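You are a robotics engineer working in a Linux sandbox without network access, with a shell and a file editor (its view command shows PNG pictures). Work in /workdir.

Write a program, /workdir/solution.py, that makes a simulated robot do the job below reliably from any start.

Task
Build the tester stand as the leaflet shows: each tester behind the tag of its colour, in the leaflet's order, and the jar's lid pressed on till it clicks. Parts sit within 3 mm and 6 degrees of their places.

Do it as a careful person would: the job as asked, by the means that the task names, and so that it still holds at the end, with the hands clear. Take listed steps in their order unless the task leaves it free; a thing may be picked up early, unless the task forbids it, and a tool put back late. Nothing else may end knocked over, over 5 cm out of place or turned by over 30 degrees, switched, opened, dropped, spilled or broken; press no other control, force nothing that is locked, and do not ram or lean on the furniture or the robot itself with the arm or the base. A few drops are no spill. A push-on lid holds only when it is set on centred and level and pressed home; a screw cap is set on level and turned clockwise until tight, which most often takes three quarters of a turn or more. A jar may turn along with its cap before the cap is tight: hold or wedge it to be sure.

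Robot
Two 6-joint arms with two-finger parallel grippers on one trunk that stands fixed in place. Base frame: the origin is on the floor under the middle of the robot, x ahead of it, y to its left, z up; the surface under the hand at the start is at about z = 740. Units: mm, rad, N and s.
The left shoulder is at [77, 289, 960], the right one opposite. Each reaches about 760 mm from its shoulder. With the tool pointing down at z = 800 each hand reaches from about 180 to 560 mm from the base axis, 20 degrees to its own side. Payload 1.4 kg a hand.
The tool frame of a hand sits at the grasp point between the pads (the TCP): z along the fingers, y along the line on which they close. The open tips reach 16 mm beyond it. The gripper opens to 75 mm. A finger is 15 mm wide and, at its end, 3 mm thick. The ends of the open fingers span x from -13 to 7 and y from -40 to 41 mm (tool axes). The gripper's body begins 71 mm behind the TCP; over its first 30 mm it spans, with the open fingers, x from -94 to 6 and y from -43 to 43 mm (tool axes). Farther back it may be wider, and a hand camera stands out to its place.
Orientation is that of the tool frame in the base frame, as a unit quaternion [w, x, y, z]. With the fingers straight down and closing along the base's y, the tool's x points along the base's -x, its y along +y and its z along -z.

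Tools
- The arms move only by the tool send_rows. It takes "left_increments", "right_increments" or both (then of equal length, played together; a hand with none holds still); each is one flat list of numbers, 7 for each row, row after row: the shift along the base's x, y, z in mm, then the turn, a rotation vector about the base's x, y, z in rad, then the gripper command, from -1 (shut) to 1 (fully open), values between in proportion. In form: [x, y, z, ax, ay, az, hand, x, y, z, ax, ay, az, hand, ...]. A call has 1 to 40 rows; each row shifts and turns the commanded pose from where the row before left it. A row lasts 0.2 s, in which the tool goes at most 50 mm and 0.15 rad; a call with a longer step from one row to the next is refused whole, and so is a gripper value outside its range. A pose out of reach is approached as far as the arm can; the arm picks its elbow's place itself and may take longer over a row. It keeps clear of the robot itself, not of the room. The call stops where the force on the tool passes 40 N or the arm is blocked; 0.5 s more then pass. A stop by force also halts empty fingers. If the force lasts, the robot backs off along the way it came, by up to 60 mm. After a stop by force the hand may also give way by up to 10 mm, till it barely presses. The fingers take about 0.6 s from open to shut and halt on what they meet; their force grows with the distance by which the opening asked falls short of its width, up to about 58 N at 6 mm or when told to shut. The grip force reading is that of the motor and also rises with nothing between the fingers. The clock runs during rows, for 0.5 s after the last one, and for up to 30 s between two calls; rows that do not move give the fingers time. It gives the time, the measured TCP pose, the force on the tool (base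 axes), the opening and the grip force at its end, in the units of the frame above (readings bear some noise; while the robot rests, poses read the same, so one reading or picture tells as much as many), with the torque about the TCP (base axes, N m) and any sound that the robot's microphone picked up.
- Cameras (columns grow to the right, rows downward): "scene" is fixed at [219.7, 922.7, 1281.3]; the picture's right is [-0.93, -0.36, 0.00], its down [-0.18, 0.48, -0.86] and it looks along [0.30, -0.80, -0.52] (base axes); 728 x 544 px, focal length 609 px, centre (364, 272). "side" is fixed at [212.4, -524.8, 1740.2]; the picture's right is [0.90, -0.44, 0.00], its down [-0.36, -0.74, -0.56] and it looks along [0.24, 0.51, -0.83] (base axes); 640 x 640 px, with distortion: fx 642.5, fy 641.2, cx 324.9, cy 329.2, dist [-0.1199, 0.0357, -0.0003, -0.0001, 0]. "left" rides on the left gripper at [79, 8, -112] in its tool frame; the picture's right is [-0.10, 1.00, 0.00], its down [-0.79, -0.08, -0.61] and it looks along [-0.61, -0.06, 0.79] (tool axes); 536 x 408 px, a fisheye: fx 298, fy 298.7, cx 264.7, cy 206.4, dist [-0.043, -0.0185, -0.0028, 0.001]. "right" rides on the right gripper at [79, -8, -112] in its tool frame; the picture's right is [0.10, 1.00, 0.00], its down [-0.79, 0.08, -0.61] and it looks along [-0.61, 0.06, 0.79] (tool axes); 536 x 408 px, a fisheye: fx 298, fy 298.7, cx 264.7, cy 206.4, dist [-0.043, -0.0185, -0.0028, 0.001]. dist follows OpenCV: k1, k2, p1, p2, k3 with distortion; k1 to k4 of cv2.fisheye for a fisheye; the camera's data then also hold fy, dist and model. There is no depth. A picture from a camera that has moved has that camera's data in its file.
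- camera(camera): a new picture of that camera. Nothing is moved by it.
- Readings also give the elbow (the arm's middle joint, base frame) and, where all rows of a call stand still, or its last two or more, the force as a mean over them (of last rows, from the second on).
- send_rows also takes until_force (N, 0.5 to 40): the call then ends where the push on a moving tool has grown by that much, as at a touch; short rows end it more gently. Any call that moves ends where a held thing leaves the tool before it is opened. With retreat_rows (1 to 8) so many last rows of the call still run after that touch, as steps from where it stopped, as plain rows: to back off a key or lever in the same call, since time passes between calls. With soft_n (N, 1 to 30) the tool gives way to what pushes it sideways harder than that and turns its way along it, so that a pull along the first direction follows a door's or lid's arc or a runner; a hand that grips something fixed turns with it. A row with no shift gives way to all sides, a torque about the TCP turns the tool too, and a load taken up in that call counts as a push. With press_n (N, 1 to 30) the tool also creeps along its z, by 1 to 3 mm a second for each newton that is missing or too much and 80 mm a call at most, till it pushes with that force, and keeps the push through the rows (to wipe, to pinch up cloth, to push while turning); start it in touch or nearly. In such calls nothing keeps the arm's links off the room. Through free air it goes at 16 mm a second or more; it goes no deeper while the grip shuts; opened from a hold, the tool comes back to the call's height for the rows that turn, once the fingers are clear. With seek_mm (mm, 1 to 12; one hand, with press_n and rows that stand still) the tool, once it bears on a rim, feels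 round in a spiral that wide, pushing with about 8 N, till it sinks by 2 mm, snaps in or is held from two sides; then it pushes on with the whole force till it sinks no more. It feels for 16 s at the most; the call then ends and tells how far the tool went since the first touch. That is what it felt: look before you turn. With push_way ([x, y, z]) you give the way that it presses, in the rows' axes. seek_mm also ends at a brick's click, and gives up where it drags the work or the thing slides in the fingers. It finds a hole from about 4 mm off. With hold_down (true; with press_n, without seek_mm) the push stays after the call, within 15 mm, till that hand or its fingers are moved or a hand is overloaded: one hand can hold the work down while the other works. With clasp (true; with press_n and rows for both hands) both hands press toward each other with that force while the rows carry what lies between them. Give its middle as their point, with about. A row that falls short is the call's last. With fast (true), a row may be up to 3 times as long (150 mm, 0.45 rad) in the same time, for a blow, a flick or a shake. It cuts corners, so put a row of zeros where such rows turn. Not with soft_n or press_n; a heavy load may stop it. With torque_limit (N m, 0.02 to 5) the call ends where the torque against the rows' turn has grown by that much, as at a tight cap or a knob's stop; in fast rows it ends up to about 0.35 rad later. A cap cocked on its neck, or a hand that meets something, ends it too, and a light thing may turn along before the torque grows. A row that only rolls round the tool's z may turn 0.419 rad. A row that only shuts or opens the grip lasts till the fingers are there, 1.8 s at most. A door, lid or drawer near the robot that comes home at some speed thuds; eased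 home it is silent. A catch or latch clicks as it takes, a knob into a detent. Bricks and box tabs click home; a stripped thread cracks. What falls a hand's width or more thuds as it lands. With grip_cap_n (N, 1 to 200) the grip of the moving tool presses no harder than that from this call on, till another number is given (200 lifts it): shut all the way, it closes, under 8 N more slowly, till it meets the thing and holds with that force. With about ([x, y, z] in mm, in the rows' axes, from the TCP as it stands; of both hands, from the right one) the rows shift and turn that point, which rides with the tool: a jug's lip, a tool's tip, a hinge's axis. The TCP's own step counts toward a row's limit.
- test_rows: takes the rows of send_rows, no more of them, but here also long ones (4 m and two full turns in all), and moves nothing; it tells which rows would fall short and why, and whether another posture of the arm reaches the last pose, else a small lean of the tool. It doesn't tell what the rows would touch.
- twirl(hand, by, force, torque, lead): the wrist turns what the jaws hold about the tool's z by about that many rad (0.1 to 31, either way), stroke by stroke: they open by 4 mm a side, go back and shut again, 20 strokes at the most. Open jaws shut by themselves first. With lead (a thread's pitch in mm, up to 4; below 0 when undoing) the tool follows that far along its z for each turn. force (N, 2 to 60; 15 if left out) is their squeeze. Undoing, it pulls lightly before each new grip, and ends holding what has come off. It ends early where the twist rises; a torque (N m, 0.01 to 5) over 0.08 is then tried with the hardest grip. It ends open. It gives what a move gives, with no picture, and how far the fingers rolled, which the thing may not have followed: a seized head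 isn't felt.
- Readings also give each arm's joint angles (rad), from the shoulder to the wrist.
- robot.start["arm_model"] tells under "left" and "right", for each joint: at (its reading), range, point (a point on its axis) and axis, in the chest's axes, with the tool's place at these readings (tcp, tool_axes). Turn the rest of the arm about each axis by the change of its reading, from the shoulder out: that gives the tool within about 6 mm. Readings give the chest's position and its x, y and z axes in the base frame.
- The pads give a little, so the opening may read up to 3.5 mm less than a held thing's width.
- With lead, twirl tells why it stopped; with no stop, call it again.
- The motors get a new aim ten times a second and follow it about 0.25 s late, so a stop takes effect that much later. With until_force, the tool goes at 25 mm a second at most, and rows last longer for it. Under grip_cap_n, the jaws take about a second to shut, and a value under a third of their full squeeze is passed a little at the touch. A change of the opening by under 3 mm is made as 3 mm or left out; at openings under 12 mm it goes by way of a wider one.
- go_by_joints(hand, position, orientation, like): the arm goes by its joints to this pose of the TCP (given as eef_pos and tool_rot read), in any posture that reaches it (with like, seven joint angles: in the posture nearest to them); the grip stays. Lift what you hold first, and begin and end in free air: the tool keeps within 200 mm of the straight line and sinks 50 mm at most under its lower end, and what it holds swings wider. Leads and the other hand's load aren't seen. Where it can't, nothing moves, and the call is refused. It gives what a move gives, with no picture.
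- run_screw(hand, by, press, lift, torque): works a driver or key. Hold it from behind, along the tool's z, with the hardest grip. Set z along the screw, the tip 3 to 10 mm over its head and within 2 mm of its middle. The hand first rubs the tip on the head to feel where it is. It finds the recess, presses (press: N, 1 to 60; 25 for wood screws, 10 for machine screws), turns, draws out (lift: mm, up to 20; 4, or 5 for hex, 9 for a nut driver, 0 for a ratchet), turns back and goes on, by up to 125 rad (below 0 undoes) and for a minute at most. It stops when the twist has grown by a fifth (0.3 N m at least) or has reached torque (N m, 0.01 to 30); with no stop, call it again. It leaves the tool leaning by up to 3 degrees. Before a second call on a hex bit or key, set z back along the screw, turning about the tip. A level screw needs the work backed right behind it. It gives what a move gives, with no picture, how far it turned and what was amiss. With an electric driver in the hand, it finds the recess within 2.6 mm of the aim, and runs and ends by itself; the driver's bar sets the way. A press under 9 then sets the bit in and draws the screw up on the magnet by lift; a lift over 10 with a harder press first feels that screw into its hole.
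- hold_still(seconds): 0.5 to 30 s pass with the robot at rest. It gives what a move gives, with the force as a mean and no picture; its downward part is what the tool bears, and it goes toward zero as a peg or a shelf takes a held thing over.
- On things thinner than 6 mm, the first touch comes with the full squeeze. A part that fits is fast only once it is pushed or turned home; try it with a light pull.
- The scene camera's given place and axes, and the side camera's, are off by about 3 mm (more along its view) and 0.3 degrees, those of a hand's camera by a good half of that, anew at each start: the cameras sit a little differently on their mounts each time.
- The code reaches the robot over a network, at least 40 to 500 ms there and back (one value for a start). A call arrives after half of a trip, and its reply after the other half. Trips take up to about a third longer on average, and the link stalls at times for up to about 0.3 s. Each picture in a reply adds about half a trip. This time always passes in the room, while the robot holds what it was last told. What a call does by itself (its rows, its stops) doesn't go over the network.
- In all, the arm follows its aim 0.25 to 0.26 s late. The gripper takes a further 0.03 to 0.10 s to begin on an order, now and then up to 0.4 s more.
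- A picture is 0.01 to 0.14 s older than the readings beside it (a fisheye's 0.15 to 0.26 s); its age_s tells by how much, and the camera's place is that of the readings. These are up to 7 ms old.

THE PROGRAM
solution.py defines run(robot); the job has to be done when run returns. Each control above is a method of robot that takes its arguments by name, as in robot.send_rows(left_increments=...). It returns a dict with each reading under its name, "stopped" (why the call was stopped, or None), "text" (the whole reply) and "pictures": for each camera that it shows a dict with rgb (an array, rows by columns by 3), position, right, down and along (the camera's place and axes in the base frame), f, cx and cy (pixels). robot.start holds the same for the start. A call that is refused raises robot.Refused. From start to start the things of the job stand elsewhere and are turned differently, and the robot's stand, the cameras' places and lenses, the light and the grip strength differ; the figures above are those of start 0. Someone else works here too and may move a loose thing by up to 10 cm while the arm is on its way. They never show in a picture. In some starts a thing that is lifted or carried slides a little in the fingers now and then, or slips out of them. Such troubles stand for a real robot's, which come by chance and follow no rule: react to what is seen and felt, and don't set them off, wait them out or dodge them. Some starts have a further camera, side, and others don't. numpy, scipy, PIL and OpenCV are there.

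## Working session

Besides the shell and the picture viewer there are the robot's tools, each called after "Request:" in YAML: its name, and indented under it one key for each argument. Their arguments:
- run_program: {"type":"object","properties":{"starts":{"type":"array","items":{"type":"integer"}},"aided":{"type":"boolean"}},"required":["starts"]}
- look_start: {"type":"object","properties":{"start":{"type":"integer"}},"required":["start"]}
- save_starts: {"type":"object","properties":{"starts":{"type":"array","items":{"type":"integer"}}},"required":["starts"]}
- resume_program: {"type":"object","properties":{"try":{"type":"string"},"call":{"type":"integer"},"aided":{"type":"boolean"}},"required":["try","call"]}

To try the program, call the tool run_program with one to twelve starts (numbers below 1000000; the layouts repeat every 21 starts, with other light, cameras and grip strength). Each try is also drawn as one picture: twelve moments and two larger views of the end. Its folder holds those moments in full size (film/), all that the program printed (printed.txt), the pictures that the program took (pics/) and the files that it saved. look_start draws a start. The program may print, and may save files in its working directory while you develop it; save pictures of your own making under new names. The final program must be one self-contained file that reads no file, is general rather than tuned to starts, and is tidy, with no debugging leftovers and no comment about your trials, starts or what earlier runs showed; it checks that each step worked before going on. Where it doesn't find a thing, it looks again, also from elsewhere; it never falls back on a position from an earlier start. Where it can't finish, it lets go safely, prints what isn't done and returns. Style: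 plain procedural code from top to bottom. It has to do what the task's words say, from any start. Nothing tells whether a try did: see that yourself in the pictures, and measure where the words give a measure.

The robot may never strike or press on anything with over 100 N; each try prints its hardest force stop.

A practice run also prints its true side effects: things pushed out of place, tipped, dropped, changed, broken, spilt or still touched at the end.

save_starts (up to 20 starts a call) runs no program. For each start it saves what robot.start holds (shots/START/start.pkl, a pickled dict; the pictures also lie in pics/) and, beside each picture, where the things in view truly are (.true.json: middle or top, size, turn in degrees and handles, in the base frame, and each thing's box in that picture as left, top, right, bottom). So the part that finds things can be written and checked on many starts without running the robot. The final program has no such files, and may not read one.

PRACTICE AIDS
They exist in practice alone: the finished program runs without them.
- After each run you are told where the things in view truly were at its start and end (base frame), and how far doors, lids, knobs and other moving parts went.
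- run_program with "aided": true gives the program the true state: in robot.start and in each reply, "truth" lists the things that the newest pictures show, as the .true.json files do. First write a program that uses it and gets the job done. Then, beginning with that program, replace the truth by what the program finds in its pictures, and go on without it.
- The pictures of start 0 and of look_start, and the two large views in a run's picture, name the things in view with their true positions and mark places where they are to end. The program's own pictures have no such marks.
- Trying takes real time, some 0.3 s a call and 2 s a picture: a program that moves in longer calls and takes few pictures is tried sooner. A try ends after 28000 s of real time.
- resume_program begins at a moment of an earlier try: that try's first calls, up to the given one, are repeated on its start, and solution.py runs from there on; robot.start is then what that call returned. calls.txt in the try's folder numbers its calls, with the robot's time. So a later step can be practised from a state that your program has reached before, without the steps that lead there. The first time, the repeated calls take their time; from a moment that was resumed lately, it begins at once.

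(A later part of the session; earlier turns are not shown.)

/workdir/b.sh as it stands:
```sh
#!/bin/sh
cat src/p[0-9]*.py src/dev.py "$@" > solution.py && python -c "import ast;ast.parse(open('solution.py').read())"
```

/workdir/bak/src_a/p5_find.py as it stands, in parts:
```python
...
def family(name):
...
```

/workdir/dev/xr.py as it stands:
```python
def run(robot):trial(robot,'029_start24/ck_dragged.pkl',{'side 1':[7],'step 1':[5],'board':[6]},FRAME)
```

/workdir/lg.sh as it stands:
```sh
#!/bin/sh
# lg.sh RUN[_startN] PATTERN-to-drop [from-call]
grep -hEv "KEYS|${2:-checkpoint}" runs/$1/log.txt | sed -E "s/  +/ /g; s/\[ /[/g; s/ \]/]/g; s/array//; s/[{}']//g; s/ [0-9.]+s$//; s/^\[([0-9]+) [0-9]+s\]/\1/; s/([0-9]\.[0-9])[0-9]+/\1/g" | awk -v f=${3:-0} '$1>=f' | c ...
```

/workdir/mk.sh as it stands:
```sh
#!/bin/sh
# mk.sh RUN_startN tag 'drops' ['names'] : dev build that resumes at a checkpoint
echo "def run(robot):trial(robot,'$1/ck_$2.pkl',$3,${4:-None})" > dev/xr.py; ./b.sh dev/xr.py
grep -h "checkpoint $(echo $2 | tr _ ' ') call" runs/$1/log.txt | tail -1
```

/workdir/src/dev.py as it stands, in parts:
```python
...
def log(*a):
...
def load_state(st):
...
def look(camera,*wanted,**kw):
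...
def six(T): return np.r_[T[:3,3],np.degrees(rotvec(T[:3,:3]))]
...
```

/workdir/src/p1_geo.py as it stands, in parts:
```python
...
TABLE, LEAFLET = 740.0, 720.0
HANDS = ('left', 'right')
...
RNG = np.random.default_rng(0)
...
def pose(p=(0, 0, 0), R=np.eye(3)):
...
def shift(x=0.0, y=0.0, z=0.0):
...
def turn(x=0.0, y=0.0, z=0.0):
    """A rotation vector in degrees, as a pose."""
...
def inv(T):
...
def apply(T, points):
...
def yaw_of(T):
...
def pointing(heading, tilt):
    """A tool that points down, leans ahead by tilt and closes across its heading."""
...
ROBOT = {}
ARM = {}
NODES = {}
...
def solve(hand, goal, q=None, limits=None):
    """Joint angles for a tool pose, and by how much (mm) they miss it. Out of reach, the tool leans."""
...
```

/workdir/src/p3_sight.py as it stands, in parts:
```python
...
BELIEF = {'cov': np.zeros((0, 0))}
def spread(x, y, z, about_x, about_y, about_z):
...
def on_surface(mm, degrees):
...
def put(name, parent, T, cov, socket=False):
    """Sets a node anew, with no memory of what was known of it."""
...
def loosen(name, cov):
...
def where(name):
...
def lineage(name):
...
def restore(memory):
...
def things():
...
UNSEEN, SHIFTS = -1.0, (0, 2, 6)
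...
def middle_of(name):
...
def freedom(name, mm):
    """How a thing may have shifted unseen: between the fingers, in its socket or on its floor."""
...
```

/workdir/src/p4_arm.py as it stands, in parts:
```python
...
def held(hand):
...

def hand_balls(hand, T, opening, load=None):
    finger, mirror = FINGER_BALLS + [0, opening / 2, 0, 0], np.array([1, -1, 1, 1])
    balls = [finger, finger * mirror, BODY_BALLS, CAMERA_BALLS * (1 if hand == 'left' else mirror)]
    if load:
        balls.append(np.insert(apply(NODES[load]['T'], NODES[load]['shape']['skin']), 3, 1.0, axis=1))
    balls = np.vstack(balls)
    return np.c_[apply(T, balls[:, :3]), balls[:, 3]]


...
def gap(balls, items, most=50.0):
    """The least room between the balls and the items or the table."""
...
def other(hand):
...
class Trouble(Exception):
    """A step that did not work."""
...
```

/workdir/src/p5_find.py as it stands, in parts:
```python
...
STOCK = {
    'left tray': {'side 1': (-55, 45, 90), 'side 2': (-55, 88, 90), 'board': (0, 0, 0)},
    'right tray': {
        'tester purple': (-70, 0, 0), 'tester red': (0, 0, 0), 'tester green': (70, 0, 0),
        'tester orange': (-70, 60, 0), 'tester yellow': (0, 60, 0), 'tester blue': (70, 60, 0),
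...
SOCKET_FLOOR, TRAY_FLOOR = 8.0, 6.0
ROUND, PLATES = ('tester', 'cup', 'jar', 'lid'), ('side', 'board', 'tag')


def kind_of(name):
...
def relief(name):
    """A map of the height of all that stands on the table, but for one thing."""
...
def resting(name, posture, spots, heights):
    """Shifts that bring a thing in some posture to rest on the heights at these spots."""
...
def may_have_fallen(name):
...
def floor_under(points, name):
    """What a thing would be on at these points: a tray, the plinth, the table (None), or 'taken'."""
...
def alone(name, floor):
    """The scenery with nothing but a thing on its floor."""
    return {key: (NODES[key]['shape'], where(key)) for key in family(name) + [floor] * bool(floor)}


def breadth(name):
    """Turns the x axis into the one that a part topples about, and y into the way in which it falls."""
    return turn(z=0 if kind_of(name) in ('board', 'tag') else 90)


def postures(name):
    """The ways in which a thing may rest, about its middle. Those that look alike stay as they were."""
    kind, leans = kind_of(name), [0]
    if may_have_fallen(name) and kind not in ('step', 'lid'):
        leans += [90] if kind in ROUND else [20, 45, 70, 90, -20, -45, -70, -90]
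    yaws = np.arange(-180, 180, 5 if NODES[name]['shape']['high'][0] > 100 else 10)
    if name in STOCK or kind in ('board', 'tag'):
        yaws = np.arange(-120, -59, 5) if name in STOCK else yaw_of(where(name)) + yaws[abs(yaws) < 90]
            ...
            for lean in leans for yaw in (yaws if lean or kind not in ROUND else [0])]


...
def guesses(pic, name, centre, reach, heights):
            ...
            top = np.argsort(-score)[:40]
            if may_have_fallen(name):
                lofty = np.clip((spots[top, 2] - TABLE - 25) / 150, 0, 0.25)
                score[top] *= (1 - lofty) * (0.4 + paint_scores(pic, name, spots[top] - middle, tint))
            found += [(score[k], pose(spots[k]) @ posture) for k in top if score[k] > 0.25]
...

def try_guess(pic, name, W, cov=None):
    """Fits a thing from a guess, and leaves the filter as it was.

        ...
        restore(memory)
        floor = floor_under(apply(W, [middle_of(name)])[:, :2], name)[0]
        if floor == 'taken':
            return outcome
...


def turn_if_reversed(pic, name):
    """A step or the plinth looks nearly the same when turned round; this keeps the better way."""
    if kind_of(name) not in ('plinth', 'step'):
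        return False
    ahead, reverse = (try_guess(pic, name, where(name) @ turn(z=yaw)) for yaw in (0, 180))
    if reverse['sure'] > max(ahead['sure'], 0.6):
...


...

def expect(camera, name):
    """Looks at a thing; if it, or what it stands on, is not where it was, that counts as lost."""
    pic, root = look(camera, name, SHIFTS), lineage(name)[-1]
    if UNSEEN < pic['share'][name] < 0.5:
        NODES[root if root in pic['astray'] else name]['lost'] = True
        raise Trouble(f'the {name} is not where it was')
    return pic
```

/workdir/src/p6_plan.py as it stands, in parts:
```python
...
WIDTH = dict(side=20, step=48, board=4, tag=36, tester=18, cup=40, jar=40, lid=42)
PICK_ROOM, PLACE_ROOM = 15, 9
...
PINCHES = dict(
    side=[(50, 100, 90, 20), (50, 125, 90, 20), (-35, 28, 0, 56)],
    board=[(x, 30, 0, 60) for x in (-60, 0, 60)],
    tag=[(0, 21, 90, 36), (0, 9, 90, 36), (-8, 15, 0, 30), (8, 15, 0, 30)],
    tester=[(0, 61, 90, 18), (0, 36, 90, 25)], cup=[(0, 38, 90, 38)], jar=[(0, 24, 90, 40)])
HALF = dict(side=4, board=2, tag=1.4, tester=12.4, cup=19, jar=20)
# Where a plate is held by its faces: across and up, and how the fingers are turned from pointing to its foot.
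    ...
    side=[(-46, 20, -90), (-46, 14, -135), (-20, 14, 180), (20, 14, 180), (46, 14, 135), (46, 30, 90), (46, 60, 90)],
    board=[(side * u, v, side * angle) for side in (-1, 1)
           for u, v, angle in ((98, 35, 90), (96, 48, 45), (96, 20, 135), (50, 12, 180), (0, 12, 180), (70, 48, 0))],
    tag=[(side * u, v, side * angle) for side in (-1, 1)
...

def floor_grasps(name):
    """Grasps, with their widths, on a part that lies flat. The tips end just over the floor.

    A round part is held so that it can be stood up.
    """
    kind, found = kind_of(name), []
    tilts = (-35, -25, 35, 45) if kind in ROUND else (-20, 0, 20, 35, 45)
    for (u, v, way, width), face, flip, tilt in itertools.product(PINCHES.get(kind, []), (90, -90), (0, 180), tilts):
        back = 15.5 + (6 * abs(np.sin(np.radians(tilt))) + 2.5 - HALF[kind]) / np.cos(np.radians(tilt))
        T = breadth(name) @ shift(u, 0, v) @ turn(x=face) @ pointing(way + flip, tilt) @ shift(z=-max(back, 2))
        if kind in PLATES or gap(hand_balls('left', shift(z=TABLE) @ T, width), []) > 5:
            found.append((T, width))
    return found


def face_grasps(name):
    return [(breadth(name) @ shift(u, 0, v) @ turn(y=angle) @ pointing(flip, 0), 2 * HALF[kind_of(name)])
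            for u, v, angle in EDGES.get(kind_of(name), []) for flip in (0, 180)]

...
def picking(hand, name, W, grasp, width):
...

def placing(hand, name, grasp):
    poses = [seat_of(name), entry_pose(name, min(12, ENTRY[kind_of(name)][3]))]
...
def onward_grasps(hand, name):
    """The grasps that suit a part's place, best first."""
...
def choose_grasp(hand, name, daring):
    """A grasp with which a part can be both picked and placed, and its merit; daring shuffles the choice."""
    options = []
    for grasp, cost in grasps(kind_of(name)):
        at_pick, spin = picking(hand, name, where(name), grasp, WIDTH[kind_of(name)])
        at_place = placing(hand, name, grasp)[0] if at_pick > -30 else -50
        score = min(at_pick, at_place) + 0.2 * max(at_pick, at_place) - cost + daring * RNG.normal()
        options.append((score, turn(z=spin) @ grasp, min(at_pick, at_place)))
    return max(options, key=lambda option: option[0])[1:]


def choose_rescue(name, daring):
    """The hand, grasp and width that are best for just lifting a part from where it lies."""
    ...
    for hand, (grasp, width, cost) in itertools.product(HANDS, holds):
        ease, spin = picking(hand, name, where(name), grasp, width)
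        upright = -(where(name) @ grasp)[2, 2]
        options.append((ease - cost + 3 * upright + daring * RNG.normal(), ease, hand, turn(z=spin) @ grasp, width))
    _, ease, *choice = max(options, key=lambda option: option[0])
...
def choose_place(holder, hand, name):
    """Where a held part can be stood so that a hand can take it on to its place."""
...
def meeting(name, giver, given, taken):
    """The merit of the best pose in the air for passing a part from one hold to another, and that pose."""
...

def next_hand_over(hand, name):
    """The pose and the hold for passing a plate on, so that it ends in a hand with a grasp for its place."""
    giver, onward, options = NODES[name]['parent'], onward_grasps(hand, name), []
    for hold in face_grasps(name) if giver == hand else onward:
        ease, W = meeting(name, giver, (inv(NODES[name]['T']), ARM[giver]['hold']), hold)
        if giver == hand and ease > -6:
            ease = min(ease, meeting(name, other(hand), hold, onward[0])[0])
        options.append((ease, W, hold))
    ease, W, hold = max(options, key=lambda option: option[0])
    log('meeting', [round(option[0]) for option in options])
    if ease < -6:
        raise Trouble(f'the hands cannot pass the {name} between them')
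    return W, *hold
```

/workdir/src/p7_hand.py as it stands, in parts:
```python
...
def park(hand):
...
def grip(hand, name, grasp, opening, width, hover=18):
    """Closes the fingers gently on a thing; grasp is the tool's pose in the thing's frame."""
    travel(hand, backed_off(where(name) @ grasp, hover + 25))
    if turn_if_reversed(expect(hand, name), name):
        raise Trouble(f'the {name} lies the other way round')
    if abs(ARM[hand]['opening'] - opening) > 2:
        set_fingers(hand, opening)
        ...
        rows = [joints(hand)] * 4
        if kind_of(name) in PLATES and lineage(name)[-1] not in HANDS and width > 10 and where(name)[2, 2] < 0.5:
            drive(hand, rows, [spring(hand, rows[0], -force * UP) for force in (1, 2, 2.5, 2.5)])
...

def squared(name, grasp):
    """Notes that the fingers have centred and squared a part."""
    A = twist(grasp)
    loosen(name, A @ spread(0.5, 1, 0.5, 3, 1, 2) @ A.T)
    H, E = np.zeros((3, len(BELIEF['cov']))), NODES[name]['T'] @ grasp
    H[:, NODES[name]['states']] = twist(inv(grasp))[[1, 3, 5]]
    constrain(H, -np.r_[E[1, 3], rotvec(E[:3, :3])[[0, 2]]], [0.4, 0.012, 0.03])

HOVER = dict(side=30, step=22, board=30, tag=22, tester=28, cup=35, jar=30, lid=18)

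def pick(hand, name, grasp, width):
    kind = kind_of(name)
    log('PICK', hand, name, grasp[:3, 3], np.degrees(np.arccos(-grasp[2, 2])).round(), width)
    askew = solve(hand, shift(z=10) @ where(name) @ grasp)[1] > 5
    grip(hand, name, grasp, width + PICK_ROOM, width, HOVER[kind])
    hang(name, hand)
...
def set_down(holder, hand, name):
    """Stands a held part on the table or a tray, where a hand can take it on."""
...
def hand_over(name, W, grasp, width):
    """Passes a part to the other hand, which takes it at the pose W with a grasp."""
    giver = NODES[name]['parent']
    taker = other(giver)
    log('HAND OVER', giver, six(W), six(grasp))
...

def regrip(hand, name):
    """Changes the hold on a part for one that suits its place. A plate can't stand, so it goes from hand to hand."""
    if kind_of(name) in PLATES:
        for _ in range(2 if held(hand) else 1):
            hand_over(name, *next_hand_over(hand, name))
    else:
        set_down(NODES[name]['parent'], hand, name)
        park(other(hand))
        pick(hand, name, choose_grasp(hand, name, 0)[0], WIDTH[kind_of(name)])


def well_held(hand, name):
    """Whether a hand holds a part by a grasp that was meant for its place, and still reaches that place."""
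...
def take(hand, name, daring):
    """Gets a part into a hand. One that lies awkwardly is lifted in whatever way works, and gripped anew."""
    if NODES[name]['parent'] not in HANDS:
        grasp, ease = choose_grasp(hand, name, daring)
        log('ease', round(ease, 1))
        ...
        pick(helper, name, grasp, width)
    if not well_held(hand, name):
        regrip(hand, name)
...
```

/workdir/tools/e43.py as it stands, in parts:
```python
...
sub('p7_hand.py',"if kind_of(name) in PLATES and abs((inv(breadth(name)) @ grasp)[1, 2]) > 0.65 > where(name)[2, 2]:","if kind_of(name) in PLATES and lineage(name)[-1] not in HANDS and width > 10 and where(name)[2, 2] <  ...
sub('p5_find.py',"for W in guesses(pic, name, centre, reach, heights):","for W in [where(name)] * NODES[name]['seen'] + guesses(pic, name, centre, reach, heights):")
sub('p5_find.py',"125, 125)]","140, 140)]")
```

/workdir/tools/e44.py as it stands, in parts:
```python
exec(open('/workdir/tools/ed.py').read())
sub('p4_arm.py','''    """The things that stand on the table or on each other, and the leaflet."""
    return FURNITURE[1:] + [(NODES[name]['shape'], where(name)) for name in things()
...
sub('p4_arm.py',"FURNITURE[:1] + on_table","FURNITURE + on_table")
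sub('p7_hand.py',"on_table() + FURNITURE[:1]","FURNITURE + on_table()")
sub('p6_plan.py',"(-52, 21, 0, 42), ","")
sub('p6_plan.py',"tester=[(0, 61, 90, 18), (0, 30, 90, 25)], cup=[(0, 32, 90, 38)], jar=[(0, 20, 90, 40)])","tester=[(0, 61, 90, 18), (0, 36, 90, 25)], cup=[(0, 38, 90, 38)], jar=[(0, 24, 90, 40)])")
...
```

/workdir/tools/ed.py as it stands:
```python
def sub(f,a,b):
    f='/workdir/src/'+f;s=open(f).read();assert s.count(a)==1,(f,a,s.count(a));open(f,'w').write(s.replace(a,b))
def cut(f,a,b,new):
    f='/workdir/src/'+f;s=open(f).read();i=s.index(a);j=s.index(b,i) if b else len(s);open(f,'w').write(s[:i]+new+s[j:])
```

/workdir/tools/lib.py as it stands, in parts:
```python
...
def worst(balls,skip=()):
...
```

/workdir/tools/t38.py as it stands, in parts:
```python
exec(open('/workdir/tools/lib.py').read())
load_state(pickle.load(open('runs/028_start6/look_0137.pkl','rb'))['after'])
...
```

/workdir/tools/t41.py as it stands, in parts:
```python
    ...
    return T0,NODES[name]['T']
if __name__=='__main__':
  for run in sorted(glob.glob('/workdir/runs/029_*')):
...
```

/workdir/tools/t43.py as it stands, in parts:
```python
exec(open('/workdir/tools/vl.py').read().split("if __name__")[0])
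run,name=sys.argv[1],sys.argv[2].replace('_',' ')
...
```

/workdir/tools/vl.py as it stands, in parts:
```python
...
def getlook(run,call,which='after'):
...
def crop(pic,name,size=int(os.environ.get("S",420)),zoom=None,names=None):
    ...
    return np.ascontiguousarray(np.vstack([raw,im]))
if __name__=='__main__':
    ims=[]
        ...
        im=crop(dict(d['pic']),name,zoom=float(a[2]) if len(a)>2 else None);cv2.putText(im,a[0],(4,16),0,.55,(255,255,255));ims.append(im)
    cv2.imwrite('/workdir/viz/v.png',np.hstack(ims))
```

```bash
cd /workdir; ./lg.sh 030_start24 "checkpoint|watch|relook|inhand|guess|look" | head -60; grep -E "guess step" runs/030_start24/log.txt | head -14 | cut -c1-90
```

```text
68 ease 9.7
68 PICK left side 1 [0. 50. 108.] 40.0 20
79 shut [-0.0 0.5 -0.9 -0.1 0.1 -0.1] 19.7
85 KEY heard thud
85 TROUBLE DROPPED side 1
96 REFOUND side 1 True [624. 460. 826.] 23.0 7.0 (([0.4, -1.5, 1.]), 23, 7.0)
96 ease 3.4
96 PICK left side 1 [0. 50. 136.] 60.0 20
106 shut [-1.0 -1.0 -2.3 -0.0 0.0 0.0] 19.8
116 aimed [-0.1 -0.8 -0.0 -0.0 -0.0 -0.0]
117 pressed [-0.4 -0.5 -1.2 -0.1 0.2 0.0] -1.1
119 relaxed [1.2 -0.5 0.2 -0.1 -0.3 -0.0]
123 DONE side 1 [0.3 0.1 -0.0 0. -0.1 -0.0] lean -0.0 (([-0.0, 0.2, 0. , -0.]), 0)
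123 ease 9.7
123 PICK left side 2 [0. 50. 122.] 50.0 20
132 shut [2.6 2.1 -1.8 0.1 0.2 -0.1] 19.8
143 aimed [-3.4 -0.3 -0.8 -0.2 0.6 0.0]
144 pressed [-0.2 1.9 -0.4 0.4 0.0 0.0] 0.1
146 relaxed [0.7 0.8 0.0 0.0 -0.0 0.1]
150 DONE side 2 [-0.0 0.1 -0.0 0.0 0.0 -0.0] lean -0.1 (([-0.3, -0.5 , 0. , 0.]), 0)
150 ease 1.8
150 PICK left step 1 [0. 0. 19.] 15.0 48
160 shut [1.1 -0.9 -1.1 0.0 -0.0 -0.0] 47.7
165 KEY heard thud
165 TROUBLE DROPPED step 1
230 REFOUND step 1 False [423. 435. 895.] 1.0 -93.0 (([31.3, -22.3, 141.1]), 0, -93.0)
230 GAVE UP the step 1 cannot be found
[152 204s]    guess step 1 [468. 452. 754.] 0.0 -94.0 0.71 344 489
[152 204s]    guess step 1 [470. 452. 752.] 1.0 86.0 0.33 341 466
[169 226s]    guess step 1 [424. 435. 895.] 1.0 -93.0 0.26 381 393
[169 226s]    guess step 1 [487. 432. 757.] 2.0 87.0 0.74 273 273
[169 226s]    guess step 1 [487. 432. 757.] 2.0 -93.0 0.78 274 274
[169 226s]    guess step 1 [485. 402. 759.] 4.0 -93.0 0.48 276 276
[169 227s]    guess step 1 [487. 402. 756.] 6.0 84.0 0.44 253 253
[169 227s]    guess step 1 [493. 470. 750.] 4.0 -94.0 0.48 230 230
[169 227s]    guess step 1 [487. 432. 757.] 2.0 87.0 0.74 272 272
[169 227s]    guess step 1 [375. 446. 784.] 6.0 86.0 0.58 336 336
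[171 232s]    guess step 1 [487. 432. 756.] 2.0 -92.0 0.55 362 362
[171 232s]    guess step 1 [487. 432. 756.] 1.0 88.0 0.5 362 362
[171 232s]    guess step 1 [487. 432. 756.] 1.0 88.0 0.5 362 362
[173 236s]    guess step 1 [488. 432. 756.] 1.0 -92.0 0.6 357 357
```

View /workdir/runs/030_start24/film.png

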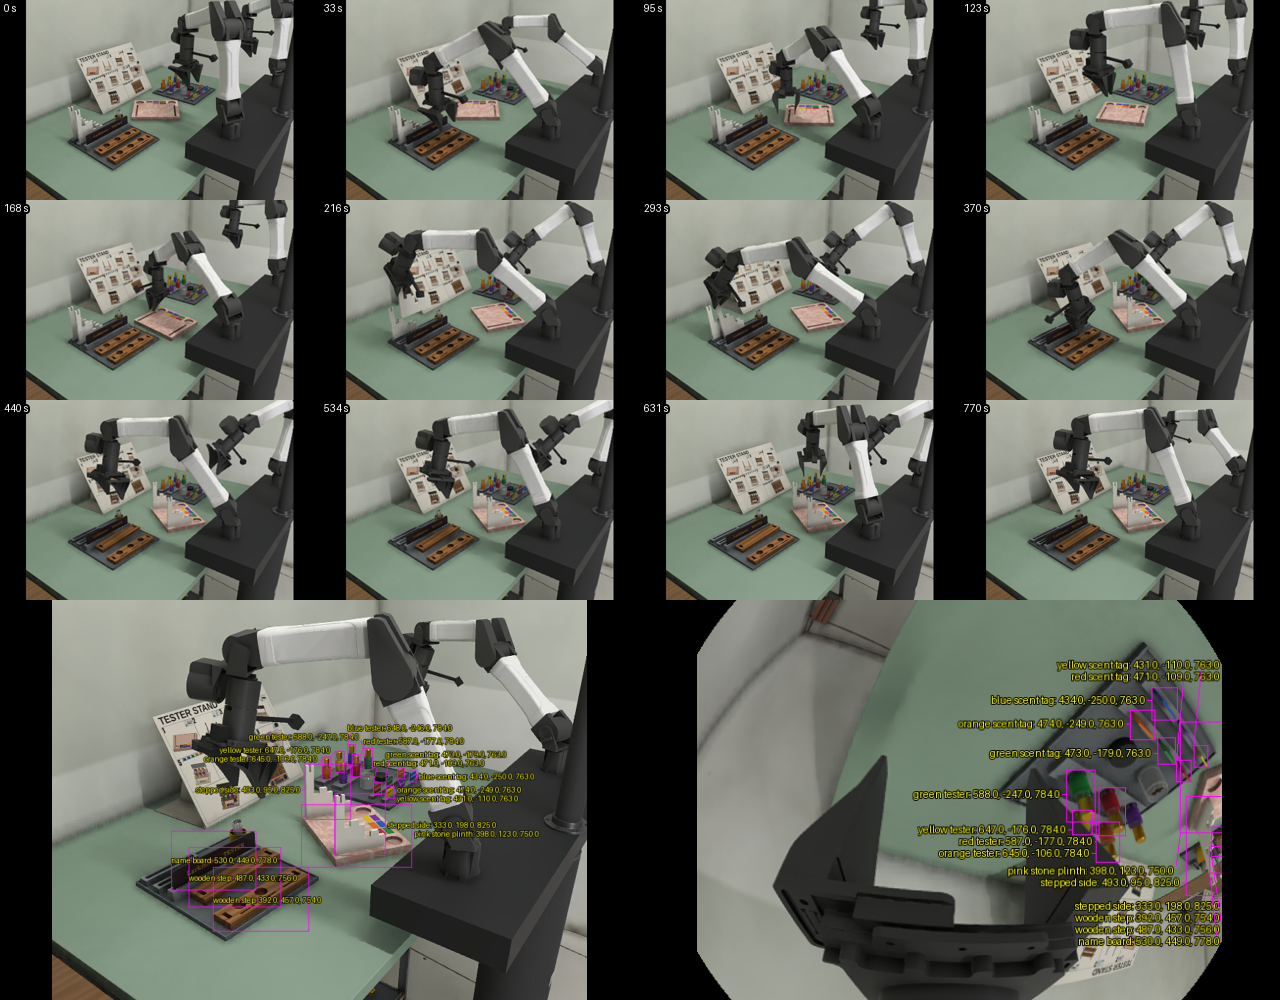

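```bash
cd /workdir; cat > tools/t47.py <<'E'
exec(open('/workdir/tools/vl.py').read().split("if __name__")[0])
run,name=sys.argv[1],sys.argv[2].replace('_',' ');x,y,z,yaw,lean=map(float,sys.argv[3].split(','));ims=[]
for call in sys.argv[4:]:
    d=getlook(run,call);pic=dict(d['pic'])
    o=try_guess(pic,name,shift(x,y,z)@turn(z=yaw)@breadth(name)@turn(x=lean)@inv(breadth(name))@shift(*-middle_of(name)));restore(o['state']);ims.append(crop(pic,name,names=[name]))
cv2.imwrite('/workdir/viz/v.png',np.hstack(ims))
E
S=450 python tools/t47.py 030_start24 step_1 487,432,756,-92,0 169 171 173
```

```text
   guess step 1 [487. 432. 757.] 2.0 -93.0 0.78 274 274
   guess step 1 [487. 432. 757.] 1.0 -92.0 0.54 362 362
   guess step 1 [488. 432. 755.] 1.0 -92.0 0.59 349 349
```

View /workdir/viz/v.png

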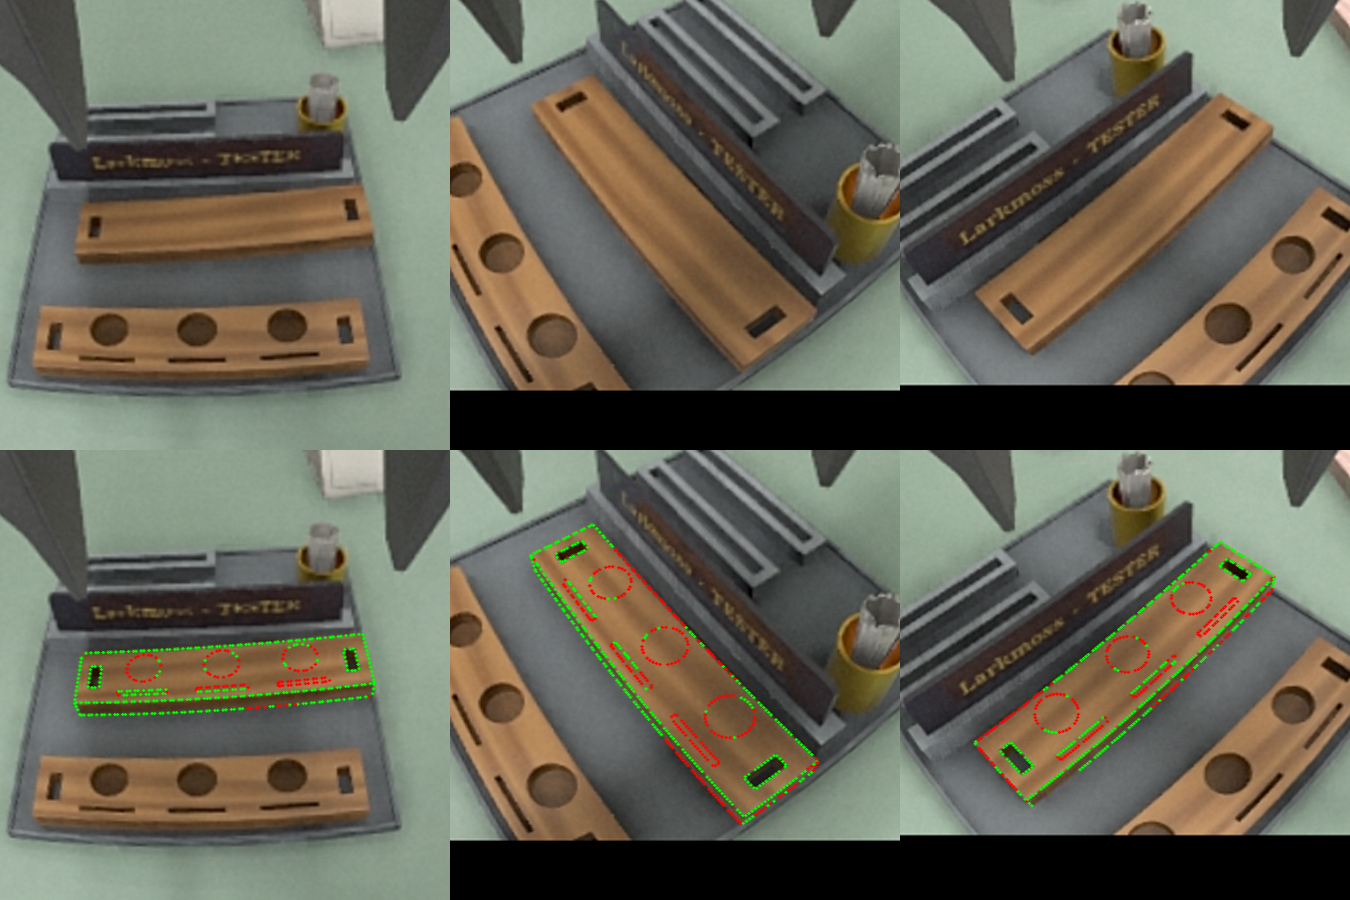

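```bash
cd /workdir; cat > /tmp/e.py <<'E'
exec(open('/workdir/tools/ed.py').read())
sub('p5_find.py',"""    return turn(z=0 if kind_of(name) in ('board', 'tag') else 90)""","""    return turn(z=0 if kind_of(name) in ('board', 'tag', 'step') else 90)""")
sub('p5_find.py',"""    if may_have_fallen(name) and kind not in ('step', 'lid'):
        leans += [90] if kind in ROUND else [20, 45, 70, 90, -20, -45, -70, -90]
""","""    if may_have_fallen(name):
        leans += [20, 45, 70, 90, -20, -45, -70, -90] if kind in PLATES else LEANS[kind]
""")
sub('p5_find.py',"""ROUND, PLATES = ('tester', 'cup', 'jar', 'lid'), ('side', 'board', 'tag')
""","""ROUND, PLATES = ('tester', 'cup', 'jar', 'lid'), ('side', 'board', 'tag')
LEANS = dict(step=[35, -35, 90, -90, 150, 180], tester=[70, 90, 110], cup=[90], jar=[90], lid=[25])
""")
sub('p5_find.py',"""for key in family(name) + [floor] * bool(floor)}""","""for key in family(name) + [floor] * (floor in things())}""")
sub('p5_find.py',"""        floor = floor_under(apply(W, [middle_of(name)])[:, :2], name)[0]
""","""        floor = holder_of(name) or floor_under(apply(W, [middle_of(name)])[:, :2], name)[0]
""")
sub('p4_arm.py',"""def hand_balls(""","""def holder_of(name):
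    return next((hand for hand in HANDS if held(hand) == name), None)


def hand_balls(""")
sub('p5_find.py',"""    if kind_of(name) not in ('plinth', 'step'):
        return False
""","""    if kind_of(name) not in ('plinth', 'step') or (inv(where(name)) @ where(pic['node']))[2, 3] < 50:
        return False
""")
cut('p5_find.py','def expect(',None,'''def expect(camera, name):
    """Looks at a thing; if it, or what it stands on, is not where it was, that counts as lost."""
    pic, root = look(camera, name, SHIFTS), lineage(name)[-1]
    if turn_if_reversed(pic, name):
        raise Trouble(f'the {name} lies the other way round')
    if UNSEEN < pic['share'][name] < 0.5:
        NODES[root if root in pic['astray'] else name]['lost'] = root not in HANDS
        raise Trouble(f'the {name} is not where it was')
''') if False else None
s=open('/workdir/src/p5_find.py').read();i=s.index('def expect(')
open('/workdir/src/p5_find.py','w').write(s[:i]+'''def expect(camera, name):
    """Looks at a thing; if it, or what it stands on, is not where it was, that counts as lost."""
    pic, root = look(camera, name, SHIFTS), lineage(name)[-1]
    if turn_if_reversed(pic, name):
        raise Trouble(f'the {name} lies the other way round')
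    if UNSEEN < pic['share'][name] < 0.5:
        NODES[root if root in pic['astray'] else name]['lost'] = root not in HANDS
        raise Trouble(f'the {name} is not where it was')
''')
sub('p7_hand.py',"""    if turn_if_reversed(expect(hand, name), name):
        raise Trouble(f'the {name} lies the other way round')
""","""    expect(hand, name)
""")
sub('p6_plan.py',"""    board=[(x, 30, 0, 60) for x in (-60, 0, 60)],
""","""    step=[(x, 8, 0, 16) for x in (-45, 45)], board=[(x, 30, 0, 60) for x in (-60, 0, 60)],
""")
sub('p6_plan.py',"HALF = dict(side=4, board=2,","HALF = dict(side=4, step=24, board=2,")
sub('p6_plan.py',"""    board=[(side * u, v, side * angle) for side in (-1, 1)
""","""    step=[(u, v, angle + tilt) for u in (-70, -45, 45, 70) for v, angle in ((19, 0), (-3, 180)) for tilt in (-25, 0, 25)],
    board=[(side * u, v, side * angle) for side in (-1, 1)
""")
cut('p6_plan.py','def floor_grasps(','def face_grasps(','''def floor_grasps(name):
    """Grasps, with their widths, on a part that lies flat. The tips end just over the floor."""
    kind, found = kind_of(name), []
    for (u, v, way, width), face, flip, tilt in itertools.product(
            PINCHES.get(kind, []), (90, -90), (0, 180), (-35, -20, 0, 20, 35, 45)):
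        back = 15.5 + (6 * abs(np.sin(np.radians(tilt))) + 2.5 - HALF[kind]) / np.cos(np.radians(tilt))
        T = breadth(name) @ shift(u, 0, v) @ turn(x=face) @ pointing(way + flip, tilt)
        found.append((T @ shift(z=-max(back, 2)), width))
    return found


def can_stand(name, grasp):
    """Whether a part can be set on its foot from a grasp."""
    return kind_of(name) not in PLATES and gap(hand_balls('left', shift(z=TABLE) @ grasp, 50), []) > -2


''')
sub('p6_plan.py',"""        upright = -(where(name) @ grasp)[2, 2]
        options.append((ease - cost + 3 * upright + daring""","""        handy = 3 * can_stand(name, grasp) - 3 * (where(name) @ grasp)[2, 2]
        options.append((ease - cost + handy + daring""")
cut('p6_plan.py','def next_hand_over(',"    ease, W, hold = max(options",'''def next_hand_over(hand, name):
    """The pose and the hold for passing a part on, so that in the end a hand has a grasp for its place."""
    giver, onward, options = holder_of(name), onward_grasps(hand, name), []
    holds = face_grasps(name) if giver == hand else onward
    if kind_of(name) in ROUND:
        holds = [(turn(z=spin) @ grasp, width) for spin in (0, 90, 180, 270) for grasp, width in onward]
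    for hold in holds:
        ease, W = meeting(name, giver, (inv(NODES[name]['T']), ARM[giver]['hold']), hold)
        if giver == hand and ease > -6 and not can_stand(name, hold[0]):
            ease = min(ease, meeting(name, other(hand), hold, onward[0])[0] - 2)
        options.append((ease, W, hold))
''')
cut('p7_hand.py','def regrip(','def well_held(','''def regrip(hand, name):
    """Changes the hold on a part for one that suits its place: by way of the table, or else of the other hand."""
    while not can_stand(name, inv(NODES[name]['T'])):
        hand_over(name, *next_hand_over(hand, name))
        if held(hand):
            return
    set_down(holder_of(name), hand, name)
    park(other(hand))
    pick(hand, name, choose_grasp(hand, name, 0)[0], WIDTH[kind_of(name)])


''')
sub('p7_hand.py',"    giver = NODES[name]['parent']\n","    giver = holder_of(name)\n")
sub('p7_hand.py',"    if NODES[name]['parent'] not in HANDS:\n        grasp, ease","    if not holder_of(name):\n        grasp, ease")
sub('p7_hand.py',"kind_of(name) in PLATES and lineage(name)[-1] not in HANDS and width","kind_of(name) in PLATES and not holder_of(name) and width")
E
python /tmp/e.py; grep -n "expect(" src/p8_drag.py; cat > tools/t44.py <<'E'
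exec(open('/workdir/tools/lib.py').read())
def lay(name,tray,x,y,yaw,lean):
    P=turn(z=yaw_of(where(tray))+yaw)@breadth(name)@turn(x=lean)@inv(breadth(name))@shift(z=-middle_of(name)[2]);c=apply(where(tray),[x,y,0])[:2]
    W=pose(resting(name,P,c[None],cv2.erode(relief(name),np.ones((5,5))))[0])@P;put(name,tray,inv(where(tray))@W,on_surface(1,1))
def plan(name,hand):
    t=time.time()
    try:
        h,g,w=choose_rescue(name,0);T=where(name)@g;print(' pick',h,w,'tilt',np.degrees(np.arccos(-T[2,2])).round(),g[:3,3].round(),worst(hand_balls(h,T,w+15),[name])[0],solve(h,T)[1].round(1))
        put(name,h,inv(g),on_surface(1,1));ARM[h]['hold']=w
        while not can_stand(name,g):
            W,g,w=next_hand_over(hand,name);h=other(h)
            print(' ',h,g[:3,3].round(),g[:3,2].round(1),W[:3,3].round(),round(time.time()-t));put(name,h,inv(g),on_surface(1,1));ARM[h]['hold']=w
            if h==hand:return
        print(' down',six(choose_place(h,hand,name)).round(),round(time.time()-t))
    except Trouble as e:print(' ',e)
if __name__=='__main__':
  for ck,name,hand,tray,x,y,yaw,lean in (('side_2','step 1','left','left tray',15,-43,2,180),('side_2','step 1','left','left tray',15,-55,2,90),('board','tester red','right','right tray',0,-55,100,90),('board','tester red','right','right tray',0,-70,10,90)):
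        load_state(pickle.load(open(f'runs/029_start24/ck_{ck}.pkl','rb')));lay(name,tray,x,y,yaw,lean);print(name,lean,apply(where(name),middle_of(name)).round());plan(name,hand)
E
python tools/t44.py | cut -c1-200
```

```text
148:    expect(hand, 'plinth')
step 1 180 [487. 435. 754.]
rescue -29.2
 pick left 48 tilt 0.0 [-70.   0.  -3.] (-6.5, 'board') 0.0
meeting [-100, -100, -100, -100, -100, -100, -100, -100, -100, -100, -100, -100, 7, -100, -11, 3, 2, -1, -100, -100, -100, -100, -100, -100, 6, 5, 2, 8, -2, 8, -100, -100, -100, -100, -100, -100, 7, 5
  right [70.  0. 19.] [-0.  0. -1.] [ 393.   31. 1033.] 6
 down [290. -98. 740.   0.   0. -90.] 6
step 1 90 [475. 436. 770.]
rescue 9.3
 pick left 16 tilt 0.0 [-45.   2.   8.] (11.1, 'left tray') 0.0
meeting [-100, -100, -100, -100, -100, -100, -100, -100, -100, -100, -100, -100, -100, -100, -100, -100, -100, -100, -100, -100, -100, -100, -100, -100, 8, -100, -8, -14, -100, -24, -3, -12, 5, -18, -
  right [45.  0. 19.] [ 0.4  0.  -0.9] [ 337. -128.  940.] 6
 down [ 300. -116.  740.    0.    0.  -60.] 7
tester red 90 [ 531. -179.  759.]
rescue -13.5
 pick right 18 tilt 20.0 [-7.  0. 59.] (-1.5, 'jar') 0.0
meeting [-100, -100, -100, -100, -100, -100, -100, -100, -100, -100, -100, -100]
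  the hands cannot pass the tester red between them
tester red 90 [ 516. -180.  797.]
rescue 9.1
 pick right 18 tilt 20.0 [-7. -0. 63.] (13.9, 'tester green') 0.0
 down [ 454. -369.  740.    0.    0.  -10.] 5
```

```bash
cd /workdir; cat > /tmp/e.py <<'E'
exec(open('/workdir/tools/ed.py').read())
sub('p6_plan.py',"tester=[(0, 61, 90, 18), (0, 36, 90, 25)]","tester=[(0, 61, 90, 18), (0, 36, 90, 25), (0, 20, 90, 25)]")
sub('p6_plan.py',"""        found.append((T @ shift(z=-max(back, 2)), width))
    return found
""","""        found.append((T @ shift(z=-max(back, 2)), width))
    return [(T, width) for T, width in found if kind not in ROUND or T[2, 3] < 32 or can_stand(name, T)]
""")
sub('p6_plan.py',"""def placing(""",'''def approach(hand, name, grasp, width):
    """The merit of a grasp on a part where it is, the spin for it, and how the tool is best set off from it.

    In a tight spot the tool keeps to one side, and the part comes to it as the fingers close.
    """
    options = []
    for side in (0, 1, -1):
        aside = shift(0, 4 * side, -2.5 * abs(side)) @ turn(x=6 * side)
        ease, spin = picking(hand, name, where(name), grasp @ aside, width)
        options.append((ease - 4 * abs(side), spin, aside))
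        if not -70 < options[0][0] < -2:
            break
    return max(options, key=lambda option: option[0])


def placing(''')
sub('p6_plan.py',"""        at_pick, spin = picking(hand, name, where(name), grasp, WIDTH[kind_of(name)])
        at_place = placing(hand, name, grasp)[0] if at_pick > -30 else -50
        score = min(at_pick, at_place) + 0.2 * max(at_pick, at_place) - cost + daring * RNG.normal()
        options.append((score, turn(z=spin) @ grasp, min(at_pick, at_place)))
    return max(options, key=lambda option: option[0])[1:]
""","""        at_pick, spin, aside = approach(hand, name, grasp, WIDTH[kind_of(name)])
        at_place = placing(hand, name, grasp)[0] if at_pick > -30 else -50
        score = min(at_pick, at_place) + 0.2 * max(at_pick, at_place) - cost + daring * RNG.normal()
        options.append((score, min(at_pick, at_place), hand, turn(z=spin) @ grasp, aside, WIDTH[kind_of(name)]))
    return max(options, key=lambda option: option[0])[1:]
""")
sub('p6_plan.py',"A grasp with which a part can be both picked and placed, and its merit; daring shuffles the choice.","The merit and the way of the best grasp for both picking and placing a part; daring shuffles the choice.")
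sub('p6_plan.py',"ease, spin = picking(hand, name, where(name), grasp, width)\n        handy","ease, spin, aside = approach(hand, name, grasp, width)\n        handy")
sub('p6_plan.py',"ease, hand, turn(z=spin) @ grasp, width))","ease, hand, turn(z=spin) @ grasp, aside, width))")
sub('p7_hand.py',"def pick(hand, name, grasp, width):","def pick(name, hand, grasp, aside, width):")
sub('p7_hand.py',"round(), width)\n    askew","round(), width, aside[1,3])\n    askew")
sub('p7_hand.py',"grip(hand, name, grasp, width + PICK_ROOM, width, HOVER[kind])","grip(hand, name, grasp @ aside, width + PICK_ROOM, width, HOVER[kind])")
sub('p7_hand.py',"    squared(name, grasp)\n\n\ndef set_down","    loosen(name, freedom(name, abs(aside[1, 3])))\n    squared(name, grasp)\n\n\ndef set_down")
sub('p7_hand.py',"pick(hand, name, choose_grasp(hand, name, 0)[0], WIDTH[kind_of(name)])","pick(name, *choose_grasp(hand, name, 0)[1:])")
cut('p7_hand.py',"        grasp, ease = choose_grasp(hand, name, daring)","    if not well_held(hand, name):","""        ease, *way = choose_grasp(hand, name, daring)
        log('ease', round(ease, 1))
        ROBOT['makeshift'] = ease < (-30 if kind_of(name) in PLATES and where(name)[2, 2] > 0.9 else -8)
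        if ROBOT['makeshift']:
            way = choose_rescue(name, daring)
            park(other(way[0]))
        pick(name, *way)
""")
sub('p7_hand.py',"    loosen(name, A @ spread(0.5, 1, 0.5, 3, 1, 2) @ A.T)\n    H, E = np.zeros((3, len(BELIEF['cov']))), NODES[name]['T'] @ grasp\n",
"    H, E = np.zeros((3, len(BELIEF['cov']))), NODES[name]['T'] @ grasp\n    loosen(name, A @ spread(0.5, 1 + abs(E[1, 3]) / 2, 0.5, 3, 1, 2) @ A.T)\n")
sub('p7_hand.py',"    loosen(name, freedom(name, abs(aside[1, 3])))\n","")
E
python /tmp/e.py; sed -i 's/h,g,w=choose_rescue(name,0);T=where(name)@g;/h,g,a,w=choose_rescue(name,0);T=where(name)@g@a;/; s/0,-55,100,90/-30,-60,100,90/' tools/t44.py; python tools/t44.py | grep -v meeting| cut -c1-200; grep -n "choose_grasp\|pick(" src/*.py | cut -c1-120
```

```text
step 1 180 [487. 435. 754.]
rescue -7.9
 pick left 48 tilt 6.0 [-70.   0.  -3.] (1.9, 'board') 0.0
  right [70.  0. 19.] [-0.  0. -1.] [ 393.   31. 1033.] 6
 down [290. -98. 740.   0.   0. -90.] 7
step 1 90 [475. 436. 770.]
rescue 9.3
 pick left 16 tilt 0.0 [-45.   2.   8.] (11.1, 'left tray') 0.0
  right [45.  0. 19.] [ 0.4  0.  -0.9] [ 337. -128.  940.] 6
 down [ 300. -116.  740.    0.    0.  -60.] 7
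tester red 90 [ 525. -149.  800.]
rescue 9.9
 pick right 25 tilt 20.0 [-7.  0. 18.] (3.5, 'jar') 0.0
  left [ 0.  3. 69.] [-0.  -0.6 -0.8] [379. 107. 987.] 5
 down [278.  11. 740.   0.   0.  55.] 6
tester red 90 [ 516. -180.  797.]
rescue 9.1
 pick right 18 tilt 20.0 [-7. -0. 63.] (13.9, 'tester green') 0.0
 down [ 454. -369.  740.    0.    0.  -10.] 5
src/p6_plan.py:197:def choose_grasp(hand, name, daring):
src/p7_hand.py:104:def pick(name, hand, grasp, aside, width):
src/p7_hand.py:159:    pick(name, *choose_grasp(hand, name, 0)[1:])
src/p7_hand.py:170:        ease, *way = choose_grasp(hand, name, daring)
src/p7_hand.py:176:        pick(name, *way)
```

```bash
cd /workdir; ./mk.sh 030_start24 step_1_dropped "{'board':[9]}" "FRAME[2:]"; sed -n '163,167p' runs/030_start24/calls.txt | cut -c1-100
```

```text
[165 217s] == checkpoint step 1 dropped call 165
163 386.5 s send_rows
164 388.6 s send_rows
165 390.1 s send_rows
166 391.7 s send_rows
167 396.8 s send_rows
```

Request:
resume_program:
  try: "030_start24"
  call: 165
  aided: true

```text
start 24: the program ran to its end; ended at 1158 s after 87 calls; force stops 0; side effects: none; picture: runs/031_start24/film.png
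truly, at the start (base frame, mm): pink stone plinth middle [522.0, 127.0, 750.0], turned 37.0 degrees; stepped side middle [578.0, 501.0, 825.0], turned -3.0 degrees; stepped side middle [621.0, 498.0, 825.0], turned -3.0 degrees; wooden step middle [392.0, 457.0, 754.0], turned -93.0 degrees; wooden step middle [468.0, 452.0, 754.0], turned -93.0 degrees; name board middle [530.0, 449.0, 778.0], turned -93.0 degrees; red scent tag middle [471.0, -109.0, 763.0], turned -89.0 degrees; red tester middle [587.0, -177.0, 784.0], turned -89.0 degrees; orange scent tag middle [474.0, -249.0, 763.0], turned -89.0 degrees; orange tester middle [645.0, -106.0, 784.0], turned -89.0 degrees; yellow scent tag middle [431.0, -110.0, 763.0], turned -89.0 degrees; yellow tester middle [647.0, -176.0, 784.0], turned -89.0 degrees; green scent tag middle [473.0, -179.0, 763.0], turned -89.0 degrees; green tester middle [588.0, -247.0, 784.0], turned -89.0 degrees; blue scent tag middle [434.0, -250.0, 763.0], turned -89.0 degrees; blue tester middle [648.0, -246.0, 784.0], turned -89.0 degrees
truly, at the end (base frame, mm): pink stone plinth middle [398.0, 123.0, 750.0], turned -33.0 degrees; stepped side middle [493.0, 95.0, 825.0], turned -33.0 degrees; stepped side middle [333.0, 198.0, 825.0], turned -33.0 degrees; wooden step middle [392.0, 457.0, 754.0], turned -93.0 degrees; wooden step middle [487.0, 433.0, 756.0], turned -92.0 degrees; name board middle [530.0, 449.0, 778.0], turned -93.0 degrees; red scent tag middle [471.0, -109.0, 763.0], turned -89.0 degrees; red tester middle [587.0, -177.0, 784.0], turned -89.0 degrees; orange scent tag middle [474.0, -249.0, 763.0], turned -89.0 degrees; orange tester middle [645.0, -106.0, 784.0], turned -89.0 degrees; yellow scent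 tag middle [431.0, -110.0, 763.0], turned -89.0 degrees; yellow tester middle [647.0, -176.0, 784.0], turned -89.0 degrees; green scent tag middle [473.0, -179.0, 763.0], turned -89.0 degrees; green tester middle [588.0, -247.0, 784.0], turned -89.0 degrees; blue scent tag middle [434.0, -250.0, 763.0], turned -89.0 degrees; blue tester middle [648.0, -246.0, 784.0], turned -89.0 degrees
gave up step 1 the step 1 is not where it was
```

```bash
cd /workdir; ./lg.sh 031_start24 "checkpoint|watch|relook|inhand|guess|look|meeting" | head -70
```

```text
173 REFOUND step 1 True [488. 432. 756.] 179.0 -92.0 (([1. , -0.9, -0.5]), 179, -92.0)
173 ease -100.0
173 rescue -17.7
174 PICK left step 1 [-70. 0. -3.] 180.0 48 4.0
176 TROUBLE the step 1 is not where it was
180 REFOUND step 1 True [487. 432. 755.] 175.0 87.0 (([0.2, -0.7, -0.6]), 179, -92.0)
180 ease -100.0
180 rescue -4.0
180 PICK left step 1 [-70. 0. -3.] 180.0 48 -4.0
182 TROUBLE the step 1 is not where it was
187 REFOUND step 1 True [488. 432. 755.] 179.0 88.0 (([0.8, -1.1, -0.7]), 179, -92.0)
187 ease -100.0
187 rescue -15.2
187 PICK left step 1 [45. 0. -3.] 180.0 48 4.0
189 TROUBLE the step 1 is not where it was
194 REFOUND step 1 True [488. 429. 756.] 179.0 88.0 (([0.8, -3.6, -0.5]), 179, -92.0)
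194 ease -100.0
194 rescue -10.2
194 PICK left step 1 [70. 0. -3.] 180.0 48 4.0
196 TROUBLE the step 1 is not where it was
212 REFOUND step 1 True [487. 433. 756.] 178.0 -93.0 (([0.2, 0.2, -0.2]), 179, -92.0)
212 ease -100.0
212 rescue -16.7
212 PICK left step 1 [-45. 0. -3.] 180.0 48 -4.0
214 TROUBLE the step 1 is not where it was
219 REFOUND step 1 True [487. 432. 756.] 179.0 88.0 (([0.3, -0.8, -0.4]), 179, -92.0)
219 ease -100.0
219 rescue -15.1
219 PICK left step 1 [45. 0. -3.] 180.0 48 4.0
221 TROUBLE the step 1 is not where it was
226 REFOUND step 1 True [487. 432. 756.] 179.0 -92.0 (([0.3, -0.9, -0.4]), 179, -92.0)
226 ease -100.0
226 rescue -15.9
226 PICK left step 1 [-70. 0. -3.] 155.0 48 4.0
228 TROUBLE the step 1 is not where it was
235 REFOUND step 1 True [487. 432. 756.] 179.0 88.0 (([-0.1, -0.8, -0.2]), 179, -92.0)
235 ease -100.0
235 rescue -12.0
235 PICK left step 1 [45. 0. -3.] 180.0 48 4.0
237 TROUBLE the step 1 is not where it was
243 REFOUND step 1 True [486. 433. 756.] 178.0 87.0 (([-0.6, -0.1, 0.1]), 179, -92.0)
243 ease -100.0
243 rescue -7.7
243 PICK left step 1 [-45. 0. -3.] 180.0 48 -4.0
245 TROUBLE the step 1 is not where it was
250 REFOUND step 1 True [489. 432. 753.] 179.0 -91.0 (([2.3, -0.9, -2.7]), 179, -92.0)
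250 ease -100.0
250 rescue -20.2
250 PICK left step 1 [-45. 0. -3.] 180.0 48 4.0
252 TROUBLE the step 1 is not where it was
252 GAVE UP the step 1 is not where it was
```

```bash
cd /workdir; grep -E "^\[(176|182) " runs/031_start24/log.txt | cut -c1-150; S=450 python tools/vl.py 031_start24 176 182
```

```text
[176 140s] look left {'left tray': 0.9, 'step 1': 0.47} 0.6s
[176 140s] TROUBLE the step 1 is not where it was
[176 140s] watch left 0.25 [488.2  422.18 911.87  65.74 167.56   0.  ] 4
[182 212s] look left {'left tray': 0.77, 'plinth': 1.0, 'step 1': 0.49} 0.6s
[182 212s] TROUBLE the step 1 is not where it was
[182 213s] watch left 0.25 [486.79 422.34 911.72  65.61 167.62   0.  ] 1
```

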